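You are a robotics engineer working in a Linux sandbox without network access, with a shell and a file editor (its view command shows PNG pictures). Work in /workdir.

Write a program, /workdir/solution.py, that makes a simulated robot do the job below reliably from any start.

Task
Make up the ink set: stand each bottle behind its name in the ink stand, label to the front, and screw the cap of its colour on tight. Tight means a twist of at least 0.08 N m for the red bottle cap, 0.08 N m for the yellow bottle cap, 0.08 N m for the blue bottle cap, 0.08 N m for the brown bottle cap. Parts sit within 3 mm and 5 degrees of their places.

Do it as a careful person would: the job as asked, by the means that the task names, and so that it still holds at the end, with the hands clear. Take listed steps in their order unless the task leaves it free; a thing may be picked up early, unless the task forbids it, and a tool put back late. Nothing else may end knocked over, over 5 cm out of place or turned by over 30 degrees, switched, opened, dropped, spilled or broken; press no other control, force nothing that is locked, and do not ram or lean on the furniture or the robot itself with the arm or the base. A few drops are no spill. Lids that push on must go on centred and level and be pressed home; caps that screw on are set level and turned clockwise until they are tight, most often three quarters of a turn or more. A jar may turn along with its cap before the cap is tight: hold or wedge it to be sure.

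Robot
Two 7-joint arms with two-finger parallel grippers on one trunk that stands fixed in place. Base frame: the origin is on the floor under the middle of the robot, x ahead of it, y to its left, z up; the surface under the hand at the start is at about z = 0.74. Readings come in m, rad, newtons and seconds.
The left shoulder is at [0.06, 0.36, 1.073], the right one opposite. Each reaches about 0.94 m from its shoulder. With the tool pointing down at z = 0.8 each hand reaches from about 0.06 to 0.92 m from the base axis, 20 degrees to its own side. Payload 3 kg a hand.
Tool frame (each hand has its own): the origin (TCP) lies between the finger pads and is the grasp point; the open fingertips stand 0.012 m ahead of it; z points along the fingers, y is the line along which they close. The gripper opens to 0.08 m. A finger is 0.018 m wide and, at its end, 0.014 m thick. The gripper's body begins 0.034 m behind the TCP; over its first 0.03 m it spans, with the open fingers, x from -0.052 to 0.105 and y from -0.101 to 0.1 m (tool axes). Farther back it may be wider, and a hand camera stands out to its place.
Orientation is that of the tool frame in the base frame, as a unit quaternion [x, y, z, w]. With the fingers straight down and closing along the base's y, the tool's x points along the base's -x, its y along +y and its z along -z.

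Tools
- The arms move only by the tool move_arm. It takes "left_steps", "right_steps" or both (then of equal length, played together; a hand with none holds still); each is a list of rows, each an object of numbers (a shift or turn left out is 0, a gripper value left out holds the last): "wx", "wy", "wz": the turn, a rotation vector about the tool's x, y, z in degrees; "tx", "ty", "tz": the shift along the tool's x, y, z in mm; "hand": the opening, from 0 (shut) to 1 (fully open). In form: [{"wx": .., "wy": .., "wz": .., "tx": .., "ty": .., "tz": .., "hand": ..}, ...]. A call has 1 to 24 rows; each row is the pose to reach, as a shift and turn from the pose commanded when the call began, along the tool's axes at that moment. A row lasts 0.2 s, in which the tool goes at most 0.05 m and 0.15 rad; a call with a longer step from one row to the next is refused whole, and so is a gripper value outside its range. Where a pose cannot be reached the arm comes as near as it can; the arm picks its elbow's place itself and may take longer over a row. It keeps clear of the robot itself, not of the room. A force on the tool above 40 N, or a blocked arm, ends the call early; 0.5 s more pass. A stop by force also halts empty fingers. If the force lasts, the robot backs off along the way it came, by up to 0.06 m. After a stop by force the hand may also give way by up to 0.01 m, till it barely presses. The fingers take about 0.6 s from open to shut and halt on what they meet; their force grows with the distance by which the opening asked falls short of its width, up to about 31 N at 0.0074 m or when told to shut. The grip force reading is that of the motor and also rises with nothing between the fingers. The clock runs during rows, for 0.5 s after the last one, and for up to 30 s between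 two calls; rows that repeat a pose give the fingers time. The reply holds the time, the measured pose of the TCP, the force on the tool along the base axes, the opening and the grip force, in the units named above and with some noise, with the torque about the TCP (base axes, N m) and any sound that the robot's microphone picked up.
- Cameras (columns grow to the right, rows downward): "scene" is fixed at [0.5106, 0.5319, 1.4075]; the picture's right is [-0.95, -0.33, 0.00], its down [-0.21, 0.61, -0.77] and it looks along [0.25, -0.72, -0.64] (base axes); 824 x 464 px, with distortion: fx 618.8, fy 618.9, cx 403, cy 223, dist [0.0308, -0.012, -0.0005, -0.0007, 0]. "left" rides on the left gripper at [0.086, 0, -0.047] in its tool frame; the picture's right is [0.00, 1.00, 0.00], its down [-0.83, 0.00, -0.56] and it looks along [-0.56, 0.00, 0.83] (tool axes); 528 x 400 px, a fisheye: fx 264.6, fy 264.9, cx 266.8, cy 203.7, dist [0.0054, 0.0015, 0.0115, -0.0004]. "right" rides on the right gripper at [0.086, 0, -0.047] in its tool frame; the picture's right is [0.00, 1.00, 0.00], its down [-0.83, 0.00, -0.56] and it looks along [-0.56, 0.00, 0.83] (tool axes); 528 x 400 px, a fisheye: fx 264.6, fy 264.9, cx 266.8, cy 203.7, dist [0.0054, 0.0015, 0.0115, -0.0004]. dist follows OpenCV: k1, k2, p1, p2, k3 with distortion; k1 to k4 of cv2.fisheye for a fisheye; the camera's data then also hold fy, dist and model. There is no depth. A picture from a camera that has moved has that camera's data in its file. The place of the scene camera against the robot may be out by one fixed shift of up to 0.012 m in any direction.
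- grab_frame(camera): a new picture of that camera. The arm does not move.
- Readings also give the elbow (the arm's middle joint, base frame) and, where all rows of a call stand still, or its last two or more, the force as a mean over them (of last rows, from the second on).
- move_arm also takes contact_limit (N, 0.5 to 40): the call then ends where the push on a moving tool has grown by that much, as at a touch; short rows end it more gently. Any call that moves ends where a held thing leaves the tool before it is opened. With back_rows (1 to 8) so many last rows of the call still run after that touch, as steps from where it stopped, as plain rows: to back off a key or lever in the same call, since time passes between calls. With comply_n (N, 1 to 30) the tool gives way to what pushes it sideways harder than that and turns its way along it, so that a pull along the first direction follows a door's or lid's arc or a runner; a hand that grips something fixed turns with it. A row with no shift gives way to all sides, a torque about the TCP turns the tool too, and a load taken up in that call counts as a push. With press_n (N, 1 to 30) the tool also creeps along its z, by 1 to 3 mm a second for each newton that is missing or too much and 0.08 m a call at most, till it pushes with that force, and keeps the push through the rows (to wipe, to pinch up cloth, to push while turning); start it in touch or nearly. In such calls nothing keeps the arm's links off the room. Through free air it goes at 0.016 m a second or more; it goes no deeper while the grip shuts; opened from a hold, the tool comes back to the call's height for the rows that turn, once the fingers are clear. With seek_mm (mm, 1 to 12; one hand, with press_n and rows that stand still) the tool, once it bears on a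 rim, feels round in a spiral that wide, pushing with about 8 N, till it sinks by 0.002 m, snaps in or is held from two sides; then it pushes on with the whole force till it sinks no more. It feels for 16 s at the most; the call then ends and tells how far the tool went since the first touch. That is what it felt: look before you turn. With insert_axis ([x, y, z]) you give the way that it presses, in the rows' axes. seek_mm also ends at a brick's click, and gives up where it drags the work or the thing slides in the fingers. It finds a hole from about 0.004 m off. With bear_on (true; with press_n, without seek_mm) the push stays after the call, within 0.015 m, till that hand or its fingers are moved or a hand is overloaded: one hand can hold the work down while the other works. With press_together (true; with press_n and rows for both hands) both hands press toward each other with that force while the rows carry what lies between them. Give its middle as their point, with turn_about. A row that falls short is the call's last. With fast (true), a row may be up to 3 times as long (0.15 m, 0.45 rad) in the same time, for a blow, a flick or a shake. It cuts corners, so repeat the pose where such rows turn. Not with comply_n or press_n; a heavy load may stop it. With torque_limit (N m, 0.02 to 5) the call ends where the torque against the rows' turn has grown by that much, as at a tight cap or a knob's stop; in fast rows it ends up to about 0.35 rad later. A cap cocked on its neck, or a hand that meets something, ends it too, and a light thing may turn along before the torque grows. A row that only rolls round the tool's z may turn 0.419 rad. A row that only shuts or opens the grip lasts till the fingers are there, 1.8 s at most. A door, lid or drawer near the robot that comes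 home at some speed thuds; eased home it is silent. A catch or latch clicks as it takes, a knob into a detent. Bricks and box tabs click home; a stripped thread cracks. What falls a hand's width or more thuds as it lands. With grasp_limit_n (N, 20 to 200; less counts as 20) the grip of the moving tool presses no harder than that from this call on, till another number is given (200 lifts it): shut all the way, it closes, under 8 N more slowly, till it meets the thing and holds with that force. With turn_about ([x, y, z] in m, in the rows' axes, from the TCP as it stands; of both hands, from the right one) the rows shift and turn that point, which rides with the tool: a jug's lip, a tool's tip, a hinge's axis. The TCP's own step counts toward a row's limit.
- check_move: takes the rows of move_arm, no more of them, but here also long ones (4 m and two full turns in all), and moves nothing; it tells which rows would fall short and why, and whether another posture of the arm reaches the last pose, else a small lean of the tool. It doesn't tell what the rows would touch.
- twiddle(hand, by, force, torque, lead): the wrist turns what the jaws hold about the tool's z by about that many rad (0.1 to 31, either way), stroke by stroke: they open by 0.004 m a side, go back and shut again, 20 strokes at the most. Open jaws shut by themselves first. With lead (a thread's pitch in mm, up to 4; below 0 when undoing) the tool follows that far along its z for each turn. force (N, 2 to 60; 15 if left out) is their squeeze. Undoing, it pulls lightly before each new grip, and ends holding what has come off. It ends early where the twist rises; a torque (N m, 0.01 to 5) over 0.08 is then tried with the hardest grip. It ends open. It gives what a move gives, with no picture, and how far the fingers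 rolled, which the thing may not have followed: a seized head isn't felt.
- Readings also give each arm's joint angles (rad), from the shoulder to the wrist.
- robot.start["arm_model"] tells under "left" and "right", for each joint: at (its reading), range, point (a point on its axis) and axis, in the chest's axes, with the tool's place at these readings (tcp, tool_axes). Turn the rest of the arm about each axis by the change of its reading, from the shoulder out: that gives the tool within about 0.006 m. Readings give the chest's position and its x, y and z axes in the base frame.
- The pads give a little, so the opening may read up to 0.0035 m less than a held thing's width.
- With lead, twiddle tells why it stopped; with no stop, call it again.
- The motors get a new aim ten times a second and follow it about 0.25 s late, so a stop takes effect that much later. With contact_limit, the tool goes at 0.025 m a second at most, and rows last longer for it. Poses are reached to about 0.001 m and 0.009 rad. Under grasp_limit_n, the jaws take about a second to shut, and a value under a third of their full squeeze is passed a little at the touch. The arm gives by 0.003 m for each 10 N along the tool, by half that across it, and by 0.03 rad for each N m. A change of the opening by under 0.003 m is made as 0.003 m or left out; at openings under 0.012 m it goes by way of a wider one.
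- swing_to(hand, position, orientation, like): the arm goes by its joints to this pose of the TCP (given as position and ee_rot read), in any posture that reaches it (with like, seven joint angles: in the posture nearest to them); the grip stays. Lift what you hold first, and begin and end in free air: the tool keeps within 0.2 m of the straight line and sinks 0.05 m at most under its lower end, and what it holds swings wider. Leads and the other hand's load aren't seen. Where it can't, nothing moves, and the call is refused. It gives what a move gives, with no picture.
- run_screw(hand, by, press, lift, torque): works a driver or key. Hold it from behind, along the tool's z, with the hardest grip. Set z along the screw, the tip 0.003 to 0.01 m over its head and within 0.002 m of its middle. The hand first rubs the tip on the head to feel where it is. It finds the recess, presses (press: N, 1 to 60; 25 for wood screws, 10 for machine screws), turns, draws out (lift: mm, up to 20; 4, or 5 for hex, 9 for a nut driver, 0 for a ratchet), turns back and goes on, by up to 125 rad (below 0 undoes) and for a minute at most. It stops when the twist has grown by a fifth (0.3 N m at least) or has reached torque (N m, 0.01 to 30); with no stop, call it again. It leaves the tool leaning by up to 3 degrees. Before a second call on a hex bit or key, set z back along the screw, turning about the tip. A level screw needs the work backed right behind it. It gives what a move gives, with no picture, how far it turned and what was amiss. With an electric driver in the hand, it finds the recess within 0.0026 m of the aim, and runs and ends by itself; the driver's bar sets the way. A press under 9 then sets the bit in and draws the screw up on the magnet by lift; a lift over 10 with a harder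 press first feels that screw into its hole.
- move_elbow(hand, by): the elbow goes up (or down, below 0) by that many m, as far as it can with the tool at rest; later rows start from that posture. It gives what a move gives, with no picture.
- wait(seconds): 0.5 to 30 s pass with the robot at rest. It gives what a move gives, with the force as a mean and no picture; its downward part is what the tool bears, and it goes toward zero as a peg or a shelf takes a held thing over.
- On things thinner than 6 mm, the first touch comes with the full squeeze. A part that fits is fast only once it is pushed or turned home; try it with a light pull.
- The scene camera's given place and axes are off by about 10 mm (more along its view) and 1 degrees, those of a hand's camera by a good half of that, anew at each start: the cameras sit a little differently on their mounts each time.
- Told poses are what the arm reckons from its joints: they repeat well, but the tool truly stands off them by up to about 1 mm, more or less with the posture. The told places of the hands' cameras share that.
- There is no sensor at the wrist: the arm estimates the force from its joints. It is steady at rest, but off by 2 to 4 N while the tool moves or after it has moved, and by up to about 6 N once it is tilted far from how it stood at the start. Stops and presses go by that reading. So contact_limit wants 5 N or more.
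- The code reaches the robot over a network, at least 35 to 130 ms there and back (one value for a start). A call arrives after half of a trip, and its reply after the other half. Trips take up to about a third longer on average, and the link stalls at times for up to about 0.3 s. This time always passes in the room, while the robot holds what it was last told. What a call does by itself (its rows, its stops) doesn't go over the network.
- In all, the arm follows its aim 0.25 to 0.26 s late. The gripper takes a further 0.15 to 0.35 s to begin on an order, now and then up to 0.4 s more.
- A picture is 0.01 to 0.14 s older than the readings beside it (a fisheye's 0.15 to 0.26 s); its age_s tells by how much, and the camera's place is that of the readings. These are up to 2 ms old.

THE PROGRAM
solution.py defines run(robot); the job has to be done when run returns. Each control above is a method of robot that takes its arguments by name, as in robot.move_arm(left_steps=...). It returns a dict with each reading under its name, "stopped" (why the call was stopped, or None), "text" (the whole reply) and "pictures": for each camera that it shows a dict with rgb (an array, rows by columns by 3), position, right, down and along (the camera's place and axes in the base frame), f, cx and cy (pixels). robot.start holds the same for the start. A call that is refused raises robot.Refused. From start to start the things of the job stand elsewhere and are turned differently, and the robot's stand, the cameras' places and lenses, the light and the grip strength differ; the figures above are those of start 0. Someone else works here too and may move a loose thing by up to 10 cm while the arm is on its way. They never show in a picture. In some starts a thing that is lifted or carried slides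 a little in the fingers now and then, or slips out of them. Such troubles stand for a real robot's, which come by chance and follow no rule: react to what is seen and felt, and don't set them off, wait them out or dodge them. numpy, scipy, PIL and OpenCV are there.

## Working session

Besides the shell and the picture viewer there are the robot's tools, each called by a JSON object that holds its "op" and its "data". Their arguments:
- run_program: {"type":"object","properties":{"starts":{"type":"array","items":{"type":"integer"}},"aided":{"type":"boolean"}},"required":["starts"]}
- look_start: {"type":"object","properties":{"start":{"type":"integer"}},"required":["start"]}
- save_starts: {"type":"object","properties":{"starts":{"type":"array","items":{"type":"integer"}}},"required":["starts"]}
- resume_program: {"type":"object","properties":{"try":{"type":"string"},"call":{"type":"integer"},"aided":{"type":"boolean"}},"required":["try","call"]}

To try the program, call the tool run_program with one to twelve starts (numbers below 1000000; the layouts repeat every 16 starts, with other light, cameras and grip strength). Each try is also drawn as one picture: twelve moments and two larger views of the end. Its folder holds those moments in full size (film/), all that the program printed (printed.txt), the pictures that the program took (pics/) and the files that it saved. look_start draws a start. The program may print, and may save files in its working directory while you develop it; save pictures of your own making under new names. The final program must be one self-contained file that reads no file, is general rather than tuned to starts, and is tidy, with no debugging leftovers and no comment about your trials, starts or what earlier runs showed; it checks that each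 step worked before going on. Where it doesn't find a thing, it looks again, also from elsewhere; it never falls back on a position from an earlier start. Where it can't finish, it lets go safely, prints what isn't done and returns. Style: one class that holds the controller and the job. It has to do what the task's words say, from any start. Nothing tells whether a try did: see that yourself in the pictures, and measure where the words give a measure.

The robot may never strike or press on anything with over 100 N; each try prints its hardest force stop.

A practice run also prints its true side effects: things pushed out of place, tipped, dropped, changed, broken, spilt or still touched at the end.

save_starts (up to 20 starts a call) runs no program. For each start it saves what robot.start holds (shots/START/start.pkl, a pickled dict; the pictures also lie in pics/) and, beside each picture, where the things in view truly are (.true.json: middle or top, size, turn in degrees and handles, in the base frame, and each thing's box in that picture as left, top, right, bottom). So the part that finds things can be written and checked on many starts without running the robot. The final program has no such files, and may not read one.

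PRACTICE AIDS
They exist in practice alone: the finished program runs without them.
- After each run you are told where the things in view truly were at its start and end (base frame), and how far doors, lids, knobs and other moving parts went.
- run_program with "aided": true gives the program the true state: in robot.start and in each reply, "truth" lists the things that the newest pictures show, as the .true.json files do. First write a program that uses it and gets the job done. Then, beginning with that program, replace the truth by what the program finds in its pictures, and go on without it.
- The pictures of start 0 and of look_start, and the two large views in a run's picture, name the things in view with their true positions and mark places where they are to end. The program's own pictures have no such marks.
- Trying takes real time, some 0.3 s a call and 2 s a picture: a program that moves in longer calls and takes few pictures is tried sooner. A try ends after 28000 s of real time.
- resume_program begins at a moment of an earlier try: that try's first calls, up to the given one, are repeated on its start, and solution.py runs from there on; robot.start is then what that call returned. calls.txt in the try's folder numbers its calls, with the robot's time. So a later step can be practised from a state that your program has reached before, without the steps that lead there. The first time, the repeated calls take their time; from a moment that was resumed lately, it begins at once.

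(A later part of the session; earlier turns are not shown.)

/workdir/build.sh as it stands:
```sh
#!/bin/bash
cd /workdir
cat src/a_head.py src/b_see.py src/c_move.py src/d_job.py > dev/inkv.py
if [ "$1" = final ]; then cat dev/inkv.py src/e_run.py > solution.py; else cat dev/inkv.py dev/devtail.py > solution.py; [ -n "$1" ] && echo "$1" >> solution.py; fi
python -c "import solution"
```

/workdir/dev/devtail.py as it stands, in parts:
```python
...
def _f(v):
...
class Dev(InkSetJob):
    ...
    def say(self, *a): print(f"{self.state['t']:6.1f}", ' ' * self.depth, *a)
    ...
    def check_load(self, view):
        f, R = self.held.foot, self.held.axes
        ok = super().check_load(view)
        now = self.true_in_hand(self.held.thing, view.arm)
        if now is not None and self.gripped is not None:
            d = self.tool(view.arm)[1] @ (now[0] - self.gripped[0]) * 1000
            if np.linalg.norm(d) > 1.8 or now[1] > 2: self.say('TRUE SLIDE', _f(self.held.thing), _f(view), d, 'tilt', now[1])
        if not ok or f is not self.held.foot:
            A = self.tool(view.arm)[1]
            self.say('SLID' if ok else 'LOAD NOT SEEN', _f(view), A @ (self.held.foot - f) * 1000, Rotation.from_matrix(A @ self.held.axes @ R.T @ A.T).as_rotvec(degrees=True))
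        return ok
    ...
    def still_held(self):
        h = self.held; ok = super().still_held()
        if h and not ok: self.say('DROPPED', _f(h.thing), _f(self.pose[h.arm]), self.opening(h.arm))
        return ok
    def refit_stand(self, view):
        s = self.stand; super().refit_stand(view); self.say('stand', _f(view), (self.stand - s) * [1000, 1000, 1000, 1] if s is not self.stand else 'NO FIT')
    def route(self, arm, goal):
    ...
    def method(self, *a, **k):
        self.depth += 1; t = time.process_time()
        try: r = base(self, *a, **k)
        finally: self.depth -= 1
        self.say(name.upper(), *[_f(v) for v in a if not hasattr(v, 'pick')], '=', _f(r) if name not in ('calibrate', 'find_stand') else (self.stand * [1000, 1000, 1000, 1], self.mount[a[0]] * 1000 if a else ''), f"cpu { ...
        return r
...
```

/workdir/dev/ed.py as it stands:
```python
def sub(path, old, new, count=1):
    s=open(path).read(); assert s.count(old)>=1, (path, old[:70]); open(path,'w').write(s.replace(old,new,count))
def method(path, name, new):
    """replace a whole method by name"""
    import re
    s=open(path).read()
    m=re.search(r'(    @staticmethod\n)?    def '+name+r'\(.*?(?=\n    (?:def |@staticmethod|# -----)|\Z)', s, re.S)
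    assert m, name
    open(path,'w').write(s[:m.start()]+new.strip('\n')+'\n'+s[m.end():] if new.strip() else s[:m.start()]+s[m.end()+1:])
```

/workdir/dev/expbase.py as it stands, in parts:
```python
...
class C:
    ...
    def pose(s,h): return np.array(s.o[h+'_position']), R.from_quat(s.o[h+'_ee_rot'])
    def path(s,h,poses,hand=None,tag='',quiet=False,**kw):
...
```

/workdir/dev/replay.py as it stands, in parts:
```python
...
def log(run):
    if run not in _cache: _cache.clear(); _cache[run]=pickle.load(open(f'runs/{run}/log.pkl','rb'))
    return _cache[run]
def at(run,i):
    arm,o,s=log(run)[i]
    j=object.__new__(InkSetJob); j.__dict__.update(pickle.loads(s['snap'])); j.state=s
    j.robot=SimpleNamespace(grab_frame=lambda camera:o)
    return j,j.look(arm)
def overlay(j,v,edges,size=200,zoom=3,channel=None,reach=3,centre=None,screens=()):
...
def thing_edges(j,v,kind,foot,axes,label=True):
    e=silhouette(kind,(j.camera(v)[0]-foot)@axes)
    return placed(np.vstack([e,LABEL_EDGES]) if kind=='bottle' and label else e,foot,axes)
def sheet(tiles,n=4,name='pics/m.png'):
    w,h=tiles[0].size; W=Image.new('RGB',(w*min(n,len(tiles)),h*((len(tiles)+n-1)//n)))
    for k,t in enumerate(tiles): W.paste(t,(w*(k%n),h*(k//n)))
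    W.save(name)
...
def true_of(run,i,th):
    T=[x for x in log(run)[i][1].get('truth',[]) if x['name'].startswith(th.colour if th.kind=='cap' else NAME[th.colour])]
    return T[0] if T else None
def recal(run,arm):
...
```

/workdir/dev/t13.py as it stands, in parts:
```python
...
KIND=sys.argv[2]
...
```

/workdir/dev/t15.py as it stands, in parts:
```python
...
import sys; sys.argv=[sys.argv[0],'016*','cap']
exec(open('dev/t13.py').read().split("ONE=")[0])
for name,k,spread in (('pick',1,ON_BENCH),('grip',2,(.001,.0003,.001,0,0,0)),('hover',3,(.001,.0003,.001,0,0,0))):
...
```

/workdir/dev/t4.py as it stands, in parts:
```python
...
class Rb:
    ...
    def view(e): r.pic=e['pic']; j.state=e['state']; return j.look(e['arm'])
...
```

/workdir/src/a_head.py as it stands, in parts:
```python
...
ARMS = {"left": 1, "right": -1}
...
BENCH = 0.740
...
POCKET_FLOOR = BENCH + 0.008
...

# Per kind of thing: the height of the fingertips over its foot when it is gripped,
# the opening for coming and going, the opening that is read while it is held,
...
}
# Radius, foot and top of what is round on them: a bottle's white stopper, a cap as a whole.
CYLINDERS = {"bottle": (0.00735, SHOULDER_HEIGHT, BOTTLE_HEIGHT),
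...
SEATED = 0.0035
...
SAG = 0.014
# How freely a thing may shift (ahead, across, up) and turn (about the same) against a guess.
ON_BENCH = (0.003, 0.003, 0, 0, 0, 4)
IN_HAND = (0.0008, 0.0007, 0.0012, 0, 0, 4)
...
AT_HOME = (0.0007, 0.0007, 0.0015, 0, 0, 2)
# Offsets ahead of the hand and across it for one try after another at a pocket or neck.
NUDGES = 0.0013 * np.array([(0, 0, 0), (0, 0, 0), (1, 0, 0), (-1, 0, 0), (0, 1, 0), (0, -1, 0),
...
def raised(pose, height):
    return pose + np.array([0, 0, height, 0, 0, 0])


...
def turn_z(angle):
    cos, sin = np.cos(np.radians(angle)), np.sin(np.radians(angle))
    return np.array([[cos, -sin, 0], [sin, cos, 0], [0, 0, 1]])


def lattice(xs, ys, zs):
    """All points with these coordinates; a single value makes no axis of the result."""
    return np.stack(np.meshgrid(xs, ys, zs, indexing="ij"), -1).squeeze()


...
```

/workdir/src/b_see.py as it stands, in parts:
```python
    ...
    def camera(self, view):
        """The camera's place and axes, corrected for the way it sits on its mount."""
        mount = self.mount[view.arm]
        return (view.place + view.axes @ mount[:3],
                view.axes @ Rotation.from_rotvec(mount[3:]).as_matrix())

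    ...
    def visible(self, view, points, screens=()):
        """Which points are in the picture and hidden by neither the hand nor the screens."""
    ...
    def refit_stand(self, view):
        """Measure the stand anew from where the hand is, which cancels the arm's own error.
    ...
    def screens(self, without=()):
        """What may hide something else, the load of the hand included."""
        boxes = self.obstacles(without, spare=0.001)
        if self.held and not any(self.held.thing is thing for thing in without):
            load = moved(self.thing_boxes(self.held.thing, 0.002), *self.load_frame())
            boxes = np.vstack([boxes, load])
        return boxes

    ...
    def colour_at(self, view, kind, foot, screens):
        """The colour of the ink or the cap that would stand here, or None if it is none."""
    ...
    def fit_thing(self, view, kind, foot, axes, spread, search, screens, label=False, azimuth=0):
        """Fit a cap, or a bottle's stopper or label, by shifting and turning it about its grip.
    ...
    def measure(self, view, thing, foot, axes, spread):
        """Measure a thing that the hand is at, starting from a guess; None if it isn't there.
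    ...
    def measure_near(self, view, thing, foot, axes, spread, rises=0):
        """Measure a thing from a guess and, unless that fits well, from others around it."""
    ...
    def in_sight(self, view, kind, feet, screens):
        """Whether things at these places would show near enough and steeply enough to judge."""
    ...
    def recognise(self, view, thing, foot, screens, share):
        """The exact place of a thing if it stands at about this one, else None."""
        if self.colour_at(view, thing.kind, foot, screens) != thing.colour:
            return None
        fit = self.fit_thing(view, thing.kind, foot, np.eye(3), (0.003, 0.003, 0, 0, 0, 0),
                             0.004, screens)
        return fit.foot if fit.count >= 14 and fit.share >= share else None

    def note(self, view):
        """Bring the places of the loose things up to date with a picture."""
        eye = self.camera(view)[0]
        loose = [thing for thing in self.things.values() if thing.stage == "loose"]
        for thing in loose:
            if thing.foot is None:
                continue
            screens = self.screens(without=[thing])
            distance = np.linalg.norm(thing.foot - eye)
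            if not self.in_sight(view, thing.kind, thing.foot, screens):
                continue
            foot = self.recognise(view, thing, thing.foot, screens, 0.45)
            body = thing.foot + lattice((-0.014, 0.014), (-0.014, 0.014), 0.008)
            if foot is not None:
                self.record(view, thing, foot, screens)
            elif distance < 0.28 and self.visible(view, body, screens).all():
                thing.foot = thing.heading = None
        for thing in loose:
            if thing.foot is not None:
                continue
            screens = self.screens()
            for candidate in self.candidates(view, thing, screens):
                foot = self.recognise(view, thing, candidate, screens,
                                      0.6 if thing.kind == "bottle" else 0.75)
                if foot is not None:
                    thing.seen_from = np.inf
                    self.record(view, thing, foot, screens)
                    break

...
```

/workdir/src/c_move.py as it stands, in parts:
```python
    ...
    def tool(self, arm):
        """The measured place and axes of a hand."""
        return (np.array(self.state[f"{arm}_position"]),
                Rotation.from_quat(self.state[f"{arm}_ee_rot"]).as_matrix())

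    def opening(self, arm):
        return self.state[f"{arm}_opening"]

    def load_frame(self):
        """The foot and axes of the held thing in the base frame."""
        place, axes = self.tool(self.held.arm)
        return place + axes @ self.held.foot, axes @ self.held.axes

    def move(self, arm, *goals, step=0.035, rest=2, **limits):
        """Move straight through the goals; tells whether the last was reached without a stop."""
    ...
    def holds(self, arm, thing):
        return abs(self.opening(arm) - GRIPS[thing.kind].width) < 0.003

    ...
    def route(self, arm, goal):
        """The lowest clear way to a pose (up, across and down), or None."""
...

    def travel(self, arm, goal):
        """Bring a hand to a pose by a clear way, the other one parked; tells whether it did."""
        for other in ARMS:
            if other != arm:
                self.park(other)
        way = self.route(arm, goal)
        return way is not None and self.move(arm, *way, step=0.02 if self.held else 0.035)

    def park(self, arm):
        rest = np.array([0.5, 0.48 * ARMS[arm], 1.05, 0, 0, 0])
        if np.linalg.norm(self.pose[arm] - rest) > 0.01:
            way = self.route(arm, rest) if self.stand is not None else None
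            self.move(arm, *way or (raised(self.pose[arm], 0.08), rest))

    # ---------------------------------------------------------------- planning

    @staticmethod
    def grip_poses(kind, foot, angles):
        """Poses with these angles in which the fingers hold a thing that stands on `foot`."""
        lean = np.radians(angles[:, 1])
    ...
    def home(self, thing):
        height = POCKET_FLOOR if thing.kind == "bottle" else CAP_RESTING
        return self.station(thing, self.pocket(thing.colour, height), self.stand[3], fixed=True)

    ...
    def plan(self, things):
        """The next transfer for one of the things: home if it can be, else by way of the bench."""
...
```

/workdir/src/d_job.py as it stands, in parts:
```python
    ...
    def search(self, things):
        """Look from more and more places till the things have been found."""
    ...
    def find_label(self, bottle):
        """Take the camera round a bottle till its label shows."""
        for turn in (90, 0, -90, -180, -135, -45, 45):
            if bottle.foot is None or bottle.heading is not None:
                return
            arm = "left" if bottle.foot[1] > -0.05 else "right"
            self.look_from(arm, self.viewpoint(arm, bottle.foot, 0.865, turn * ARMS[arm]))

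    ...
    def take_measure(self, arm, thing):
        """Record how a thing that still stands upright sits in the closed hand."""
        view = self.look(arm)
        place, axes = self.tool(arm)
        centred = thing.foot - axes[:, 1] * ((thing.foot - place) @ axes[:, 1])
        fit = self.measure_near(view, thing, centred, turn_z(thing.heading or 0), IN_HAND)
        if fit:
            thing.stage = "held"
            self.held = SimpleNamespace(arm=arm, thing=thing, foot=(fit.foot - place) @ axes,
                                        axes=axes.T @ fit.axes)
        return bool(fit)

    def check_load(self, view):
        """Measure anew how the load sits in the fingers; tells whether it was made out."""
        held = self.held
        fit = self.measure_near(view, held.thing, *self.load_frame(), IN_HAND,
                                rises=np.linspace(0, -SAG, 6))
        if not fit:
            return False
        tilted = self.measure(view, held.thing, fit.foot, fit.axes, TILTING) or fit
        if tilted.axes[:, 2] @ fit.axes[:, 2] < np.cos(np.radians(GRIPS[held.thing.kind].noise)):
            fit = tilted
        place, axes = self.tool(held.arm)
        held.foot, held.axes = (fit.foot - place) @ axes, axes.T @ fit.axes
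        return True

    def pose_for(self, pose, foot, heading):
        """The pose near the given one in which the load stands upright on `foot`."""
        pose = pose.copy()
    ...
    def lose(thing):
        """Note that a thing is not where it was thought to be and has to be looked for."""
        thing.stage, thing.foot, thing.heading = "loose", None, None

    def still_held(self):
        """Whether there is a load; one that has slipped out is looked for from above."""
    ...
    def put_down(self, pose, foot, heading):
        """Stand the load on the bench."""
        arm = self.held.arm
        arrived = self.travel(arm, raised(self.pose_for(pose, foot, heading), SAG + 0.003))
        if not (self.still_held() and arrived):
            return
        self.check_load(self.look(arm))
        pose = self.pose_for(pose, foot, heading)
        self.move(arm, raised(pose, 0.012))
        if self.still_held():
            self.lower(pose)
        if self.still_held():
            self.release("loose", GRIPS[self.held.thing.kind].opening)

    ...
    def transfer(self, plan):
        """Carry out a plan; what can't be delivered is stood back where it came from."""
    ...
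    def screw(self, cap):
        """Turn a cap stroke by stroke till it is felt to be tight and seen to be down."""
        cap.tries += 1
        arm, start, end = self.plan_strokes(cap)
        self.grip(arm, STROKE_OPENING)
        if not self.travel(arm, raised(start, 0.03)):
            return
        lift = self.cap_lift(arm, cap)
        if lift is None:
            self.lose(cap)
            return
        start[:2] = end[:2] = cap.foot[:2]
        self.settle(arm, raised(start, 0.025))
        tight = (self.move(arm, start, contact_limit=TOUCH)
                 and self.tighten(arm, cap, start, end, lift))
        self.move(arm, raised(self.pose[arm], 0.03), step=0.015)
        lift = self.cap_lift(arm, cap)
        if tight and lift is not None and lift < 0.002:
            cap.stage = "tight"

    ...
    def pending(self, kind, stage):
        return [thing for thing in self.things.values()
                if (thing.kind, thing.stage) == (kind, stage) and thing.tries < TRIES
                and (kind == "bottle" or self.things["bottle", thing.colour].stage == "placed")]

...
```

```bash
cd /workdir && python - <<'E'
import sys; sys.path.insert(0,'dev')
from ed import *
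A,B,C,D='src/a_head.py','src/b_see.py','src/c_move.py','src/d_job.py'
s=open(A).read()
i=s.index('# Per kind of thing'); k=s.index('# Radius, foot and top')
s=s[:i]+'''# A spread tells how freely a fit may shift a thing (ahead, across, up) and turn it (about these).
ON_BENCH = (0.003, 0.003, 0, 0, 0, 4)
AT_HOME = (0.0007, 0.0007, 0.0015, 0, 0, 2)
# Per kind of thing: the height of the fingertips over its foot when it is gripped, the opening
# for coming and going, the opening that is read while it is held, its spread in the fingers,
# and the least tilt in them that a picture tells for sure.
GRIPS = {
    "bottle": SimpleNamespace(tips=0.0565, opening=0.042, width=0.019,
                              spread=(0.002, 0.0007, 0.002, 0, 0, 4), tilt=3),
    "cap": SimpleNamespace(tips=0.002, opening=0.046, width=0.027,
                           spread=(0.0008, 0.0007, 0.0012, 0, 0, 0), tilt=7),
}
'''+s[k:]
i=s.index('# How freely a thing may shift'); k=s.index('# Offsets ahead')
s=s[:i]+s[k:]
open(A,'w').write(s)
sub(D,'''        fit = self.measure_near(view, thing, centred, turn_z(thing.heading or 0), IN_HAND)
''','''        fit = self.measure_near(view, thing, centred, turn_z(thing.heading or 0),
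                                GRIPS[thing.kind].spread)
''')
method(D,'check_load','''
    def check_load(self, view):
        """Measure anew how the load sits in the fingers; tells whether it was made out."""
        thing, grip = self.held.thing, GRIPS[self.held.thing.kind]
        fit = self.measure_near(view, thing, *self.load_frame(), grip.spread,
                                rises=np.linspace(0, -SAG, 6))
        if not fit:
            return False
        tilting = np.add(grip.spread, (0, 0, 0, 0.5, 4, 0))
        tilted = self.measure(view, thing, fit.foot, fit.axes, tilting) or fit
        if tilted.axes[:, 2] @ fit.axes[:, 2] < np.cos(np.radians(grip.tilt)):
            fit = tilted
        place, axes = self.tool(view.arm)
        self.held.foot, self.held.axes = (fit.foot - place) @ axes, axes.T @ fit.axes
        return True
''')
sub(D,'''        if self.still_held():
            if not plan.target.fixed:''','''        if self.still_held() and self.holds(arm, thing):
            if not plan.target.fixed:''')
method(C,'travel','''
    def travel(self, arm, goal):
        """Bring a hand to a pose by a clear way, the other one parked; tells whether it did."""
        if not all(self.park(other) for other in ARMS if other != arm):
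            return False
        way = self.route(arm, goal)
        return way is not None and self.move(arm, *way, step=0.02 if self.held else 0.035)
''')
method(C,'park','''
    def park(self, arm):
        """Take a hand up and aside; tells whether it is there."""
        rest = np.array([0.5, 0.48 * ARMS[arm], 1.05, 0, 0, 0])
        for _ in range(3):
            if np.linalg.norm(self.pose[arm] - rest) < 0.02:
                return True
            way = self.route(arm, rest) if self.stand is not None else None
            self.move(arm, *way or (raised(self.pose[arm], 0.08), rest))
        return False
''')
for f in ('dev/t12.py','dev/t13.py'):
    s=open(f).read().replace('IN_HAND','GRIPS[th.kind].spread' if '12' in f else 'GRIPS[KIND].spread').replace('TILTING','np.add(GRIPS[th.kind].spread,(0,0,0,.5,4,0))'); open(f,'w').write(s)
T='dev/devtail.py'
sub(T,"s = self.stand; super().refit_stand(view); self.say('stand', _f(view), (self.stand - s) * [1000, 1000, 1000, 1] if s is not self.stand else 'NO FIT')","s = self.stand; r = super().refit_stand(view); self.say('stand', _f(view), (self.stand - s + (0, 0, r, 0)) * [1000, 1000, 1000, 1] if s is not self.stand else 'NO FIT'); return r")
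sub(T,"if not ok or f is not self.held.foot:","if not ok or np.linalg.norm(f - self.held.foot) > 0.0015 or Rotation.from_matrix(self.held.axes @ R.T).magnitude() > 0.04:")
sub(T,"""        h = self.held; ok = super().still_held()
        if h and not ok: self.say('DROPPED', _f(h.thing), _f(self.pose[h.arm]), self.opening(h.arm))
        return ok""","""        h = self.held
        if h and not self.holds(h.arm, h.thing): self.say('DROPPED' if self.opening(h.arm) < 0.008 else 'HANGING', _f(h.thing), _f(self.pose[h.arm]), self.opening(h.arm))
        return super().still_held()""")
E
./build.sh final; python dev/t12.py '016*' | grep -v "start60 10"
```

```text
016_start48 29 bottle yellow err [-0.7 -1.9  1. ] moved [-0.7 -0.4 -0.8] tilt 1.0 44 1.00
016_start48 65 cap red err [-2.1 -0.4  0.2] moved [ 0.3 -0.1 -1. ] tilt 0.4 43 0.93
016_start51 32 bottle red err [ 1.2  0.6 -0.8] moved [ -2.    0.2 -12.8] tilt 0.1 44 1.00
016_start52 54 cap brown err [ 1.3 -0.1  0.1] moved [ 0.2 -0.2 -0.2] tilt 2.9 35 0.80
016_start52 60 cap red err [-0.5  0.  -0.4] moved [-0.1  0.2 -0.4] tilt 3.7 34 0.83
016_start52 66 cap blue err [ 0.7 -0.   0.1] moved [-0.  -0.3  0.5] tilt 2.8 35 0.78
016_start52 70 cap blue err [0.3 0.6 0.3] moved [ 0.3  0.2 -0.1] tilt 2.9 36 0.86
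016_start54 46 cap blue err [ 1.7 -1.1  0.8] moved [-0.2  0.1 -0.2] tilt 1.3 36 0.78
016_start56 58 cap blue err [-1.3 -0.5  0.9] moved [ 0.  -0.1 -2. ] tilt 0.1 40 0.98
016_start57 50 cap brown err [ 2.5 -0.9  0.5] moved [-0.5  0.3  0.2] tilt 0.5 38 0.84
016_start57 51 cap brown err [ 2.4 -0.5  0.3] moved [-0.4  0.1  0.8] tilt 2.0 30 0.71
016_start57 46 yellow lift 1.3 [0.73, 0.006, 0.813] 0.68
016_start57 55 brown lift 1.6 [0.73, -0.098, 0.813] 0.66
016_start60 45 bottle brown err [1.6 2.2 0.3] moved [-1.3  0.5  1.8] tilt 0.3 38 0.86
016_start60 46 bottle brown err [ 1.   2.1 -0.5] moved [-0.6  0.3  1.5] tilt 0.4 34 0.77
016_start60 47 bottle brown err [ 1.1  1.2 -0.1] moved [-1.5  0.6  1.8] tilt 0.4 40 0.91
016_start60 48 bottle brown err [1.4 2.4 0.4] moved [-0.7  0.1  1.3] tilt 0.1 37 0.84
016_start60 125 cap blue err [-0.7  0.2  0.1] moved [-0.3  0.2 -0.1] tilt 2.2 32 0.65
016_start60 131 cap yellow err [ 2.3 -0.3  0.1] moved [-0.3  0.2  0.5] tilt 2.6 33 0.77
bottle 50 tilt [0.4 0.7 1.7] share [ 77.3  81.8 100. ] err [-0.1  0.2  0.3] [0.7 0.8 0.4]
cap 53 tilt [0.8 2.9 5.8] share [63.3 72.1 90.5] err [-0.3 -0.1  0.2] [1.1 0.5 0.4]
red 22 [70. 74. 84.] [-0.9  0.1  0.8]
yellow 22 [68. 74. 81.] [-0.5  0.2  1.3]
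blue 22 [70. 72. 80.] [-1.   0.2  1.1]
brown 24 [64. 66. 78.] [-0.7  0.2  1.6]
```

```bash
cd /workdir && python - <<'E'
import sys; sys.path.insert(0,'dev')
from ed import *
A,B,C,D='src/a_head.py','src/b_see.py','src/c_move.py','src/d_job.py'
sub(D,'''        if not fit:
            self.lose(bottle)
        elif fit.foot[2] - rise > POCKET_FLOOR + SEATED:''','''        if fit and fit.foot[2] - rise > POCKET_FLOOR + SEATED:''')
sub(D,"lift is not None and lift < 0.002","lift is not None and lift < 0.003")
method(D,'advance','''
    def suppose_home(self, thing):
        """Take it that a thing which is nowhere on the bench has dropped into its place.

        The next step with it begins with a close look, which bears that out or not.
        """
        thing.tries += 2
        thing.foot = self.home(thing).foot
        if thing.kind == "bottle":
            thing.heading = self.stand[3]
        else:
            thing.stage = "placed"

    def advance(self):
        """Take the next step: bottles first, then cap after cap. Tells whether there was one."""
        bottles = self.pending("bottle", "loose")
        if not bottles and self.pending("cap", "placed"):
            self.screw(self.pending("cap", "placed")[0])
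            return True
        things = bottles or self.pending("cap", "loose")
        if not things:
            return False
        self.search(things)
        for thing in things:
            if thing.foot is None:
                self.suppose_home(thing)
            elif thing.kind == "bottle":
                self.find_label(thing)
        known = [thing for thing in things if thing.stage == "loose" and thing.foot is not None
                 and (thing.kind == "cap" or thing.heading is not None)]
        plan = self.plan(known) if known else None
        if plan:
            self.transfer(plan)
        else:
            for thing in things:
                if thing.stage == "loose":
                    self.lose(thing)
                    thing.tries += 2
        return True
''')
E
./build.sh final
cat > dev/t16.py <<'E'
# detection from scratch and tracking, on the logged views
import sys,pickle,glob,os,re; sys.path.insert(0,'dev')
from replay import *
import copy
tot={}; tiles=[]
for run in sorted(os.path.basename(r) for r in glob.glob('runs/'+sys.argv[1])):
  if len(log(run))<20: continue
  M={a:recal(run,a) for a in ARMS}
  for i,(a,o,s) in enumerate(log(run)):
    if i<10 or i>70: continue
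    j0,v=at(run,i); j0.mount=M; j0.robot=None
    if j0.held or j0.pose[a][2]<.80: continue
    for kind in sys.argv[2:]:
      for mode in ('search','track'):
        j=copy.deepcopy(j0); L=[t for t in j.things.values() if t.stage=='loose' and t.kind==kind]; eye=j.camera(v)[0]; vis={}
        for t in L:
            T=true_of(run,i,t)
            if T: t.foot=np.array([*T['centre'][:2],BENCH])
        TF={t.colour:t.foot for t in L}
        for t in L:
            sc=j.screens(without=[t])
            vis[t.colour]=t.foot is not None and j.in_sight(v,kind,t.foot,sc) and np.linalg.norm(t.foot-eye)<.28 and j.visible(v,t.foot+lattice((-.014,.014),(-.014,.014),.008),sc).all()
        if mode=='search':
            for t in L: t.foot=None
        j.note(v)
        for t in L:
            tf=TF[t.colour]; bad=None
            if tf is None: continue
            d=np.linalg.norm(tf-eye); tot[kind,mode]=tot.get((kind,mode),0)+vis[t.colour]
            if t.foot is None and vis[t.colour]: bad='miss'
            elif t.foot is not None and np.linalg.norm(t.foot-tf)>.003+.012*d: bad='wrong %.0f'%(1000*np.linalg.norm(t.foot-tf))
            if bad:
                p=tf if t.foot is None else t.foot; sc=j.screens(without=[t]); f=j.fit_thing(v,kind,p,np.eye(3),(.003,.003,0,0,0,0),.004,sc)
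                print(len(tiles),run[4:],i,mode,kind,t.colour,bad,'d%.2f'%d,f.count,'%.2f'%f.share,j.colour_at(v,kind,p,sc))
                tiles.append(overlay(j,v,thing_edges(j,v,kind,f.foot,f.axes,False),size=80,zoom=2,screens=sc,reach=2))
print(tot)
if tiles: sheet(tiles[:60],10)
E
timeout 570 python dev/t16.py '016*' cap | tail -70
```

```text
0 start48 31 search cap brown miss d0.15 33 0.66 brown
1 start48 50 search cap yellow miss d0.14 37 0.74 yellow
2 start48 56 search cap blue miss d0.14 36 0.72 blue
3 start48 62 search cap red miss d0.13 46 0.92 red
4 start49 47 search cap blue miss d0.27 46 0.92 blue
5 start51 15 search cap yellow miss d0.14 37 0.74 yellow
6 start51 16 search cap yellow miss d0.12 37 0.74 yellow
7 start51 38 search cap yellow miss d0.14 37 0.74 yellow
8 start51 44 search cap brown miss d0.15 38 0.76 brown
9 start51 50 search cap red miss d0.14 45 0.90 red
10 start52 45 search cap yellow miss d0.14 37 0.74 yellow
11 start52 51 search cap brown miss d0.14 36 0.72 brown
12 start52 57 search cap red miss d0.14 36 0.72 red
13 start54 55 search cap red miss d0.14 34 0.68 red
14 start56 43 search cap yellow miss d0.14 36 0.72 yellow
15 start56 55 search cap blue miss d0.14 35 0.70 blue
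16 start57 41 search cap yellow miss d0.15 37 0.74 yellow
{('cap', 'search'): np.int64(239), ('cap', 'track'): np.int64(239)}
```

```bash
cd /workdir && python - <<'E'
import sys; sys.path.insert(0,'dev')
from ed import *
A,B,C,D='src/a_head.py','src/b_see.py','src/c_move.py','src/d_job.py'
sub(B,'''                foot = self.recognise(view, thing, candidate, screens,
                                      0.6 if thing.kind == "bottle" else 0.75)
''','''                foot = self.recognise(view, thing, candidate, screens, 0.6)
''')
E
./build.sh; timeout 570 python dev/t16.py '016*' cap bottle | tail -40
```

```text
7 start49 14 search bottle brown miss d0.27 36 1.00 brown
8 start49 18 search bottle brown miss d0.25 20 0.56 brown
9 start49 20 search bottle brown miss d0.18 17 0.47 brown
10 start49 21 search bottle brown miss d0.15 20 0.56 brown
11 start49 26 search bottle blue miss d0.15 18 0.50 blue
12 start49 31 search bottle red miss d0.17 27 0.75 red
13 start49 47 search cap blue miss d0.27 46 0.92 blue
14 start50 15 search bottle red miss d0.20 32 0.89 red
15 start50 20 search bottle yellow miss d0.23 23 0.64 yellow
16 start50 21 search bottle brown miss d0.21 24 0.67 brown
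17 start50 22 search bottle brown miss d0.20 22 0.61 brown
18 start50 27 search bottle yellow miss d0.18 21 0.58 yellow
19 start50 28 search bottle brown miss d0.15 33 0.92 brown
20 start50 32 search bottle red miss d0.20 25 0.69 red
21 start50 33 search bottle red miss d0.17 27 0.75 red
22 start50 37 search bottle yellow miss d0.17 29 0.81 yellow
23 start50 38 search bottle brown miss d0.15 33 0.92 brown
24 start50 41 search bottle yellow miss d0.20 21 0.58 yellow
25 start50 43 search bottle brown miss d0.15 29 0.81 brown
26 start51 20 search bottle brown miss d0.15 17 0.47 brown
27 start54 15 search bottle brown miss d0.21 17 0.47 brown
28 start54 17 search bottle yellow miss d0.14 21 0.58 yellow
29 start54 28 search bottle brown miss d0.16 19 0.53 brown
30 start55 16 search bottle yellow miss d0.14 27 0.75 yellow
31 start55 20 search bottle red miss d0.20 25 0.69 red
32 start55 25 search bottle brown miss d0.16 31 0.86 brown
33 start56 11 search bottle blue miss d0.24 30 0.83 None
34 start56 11 track bottle blue miss d0.24 30 0.83 None
35 start56 14 search bottle blue miss d0.27 32 0.89 None
36 start56 14 track bottle blue miss d0.27 32 0.89 None
37 start56 16 search bottle yellow miss d0.14 19 0.53 yellow
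38 start57 20 search bottle blue miss d0.16 18 0.50 blue
39 start57 31 search bottle brown miss d0.22 26 0.72 brown
40 start58 20 search bottle blue miss d0.13 23 0.64 blue
41 start58 39 search bottle brown miss d0.14 20 0.56 brown
42 start58 41 search bottle brown miss d0.17 33 0.92 brown
43 start58 42 search bottle brown miss d0.14 27 0.75 brown
44 start60 28 search bottle blue miss d0.15 26 0.72 blue
45 start60 39 search bottle brown miss d0.18 26 0.72 brown
{('cap', 'search'): np.int64(239), ('cap', 'track'): np.int64(239), ('bottle', 'search'): np.int64(269), ('bottle', 'track'): np.int64(269)}
```

```bash
cd /workdir && timeout 570 python dev/t16.py '016*' cap bottle | grep -E "wrong|track| cap "
```

```text
3 start48 37 track bottle brown miss d0.15 16 0.44 brown
6 start49 10 track bottle blue miss d0.18 25 0.69 None
13 start49 47 search cap blue miss d0.27 46 0.92 blue
34 start56 11 track bottle blue miss d0.24 30 0.83 None
36 start56 14 track bottle blue miss d0.27 32 0.89 None
{('cap', 'search'): np.int64(239), ('cap', 'track'): np.int64(239), ('bottle', 'search'): np.int64(269), ('bottle', 'track'): np.int64(269)}
```

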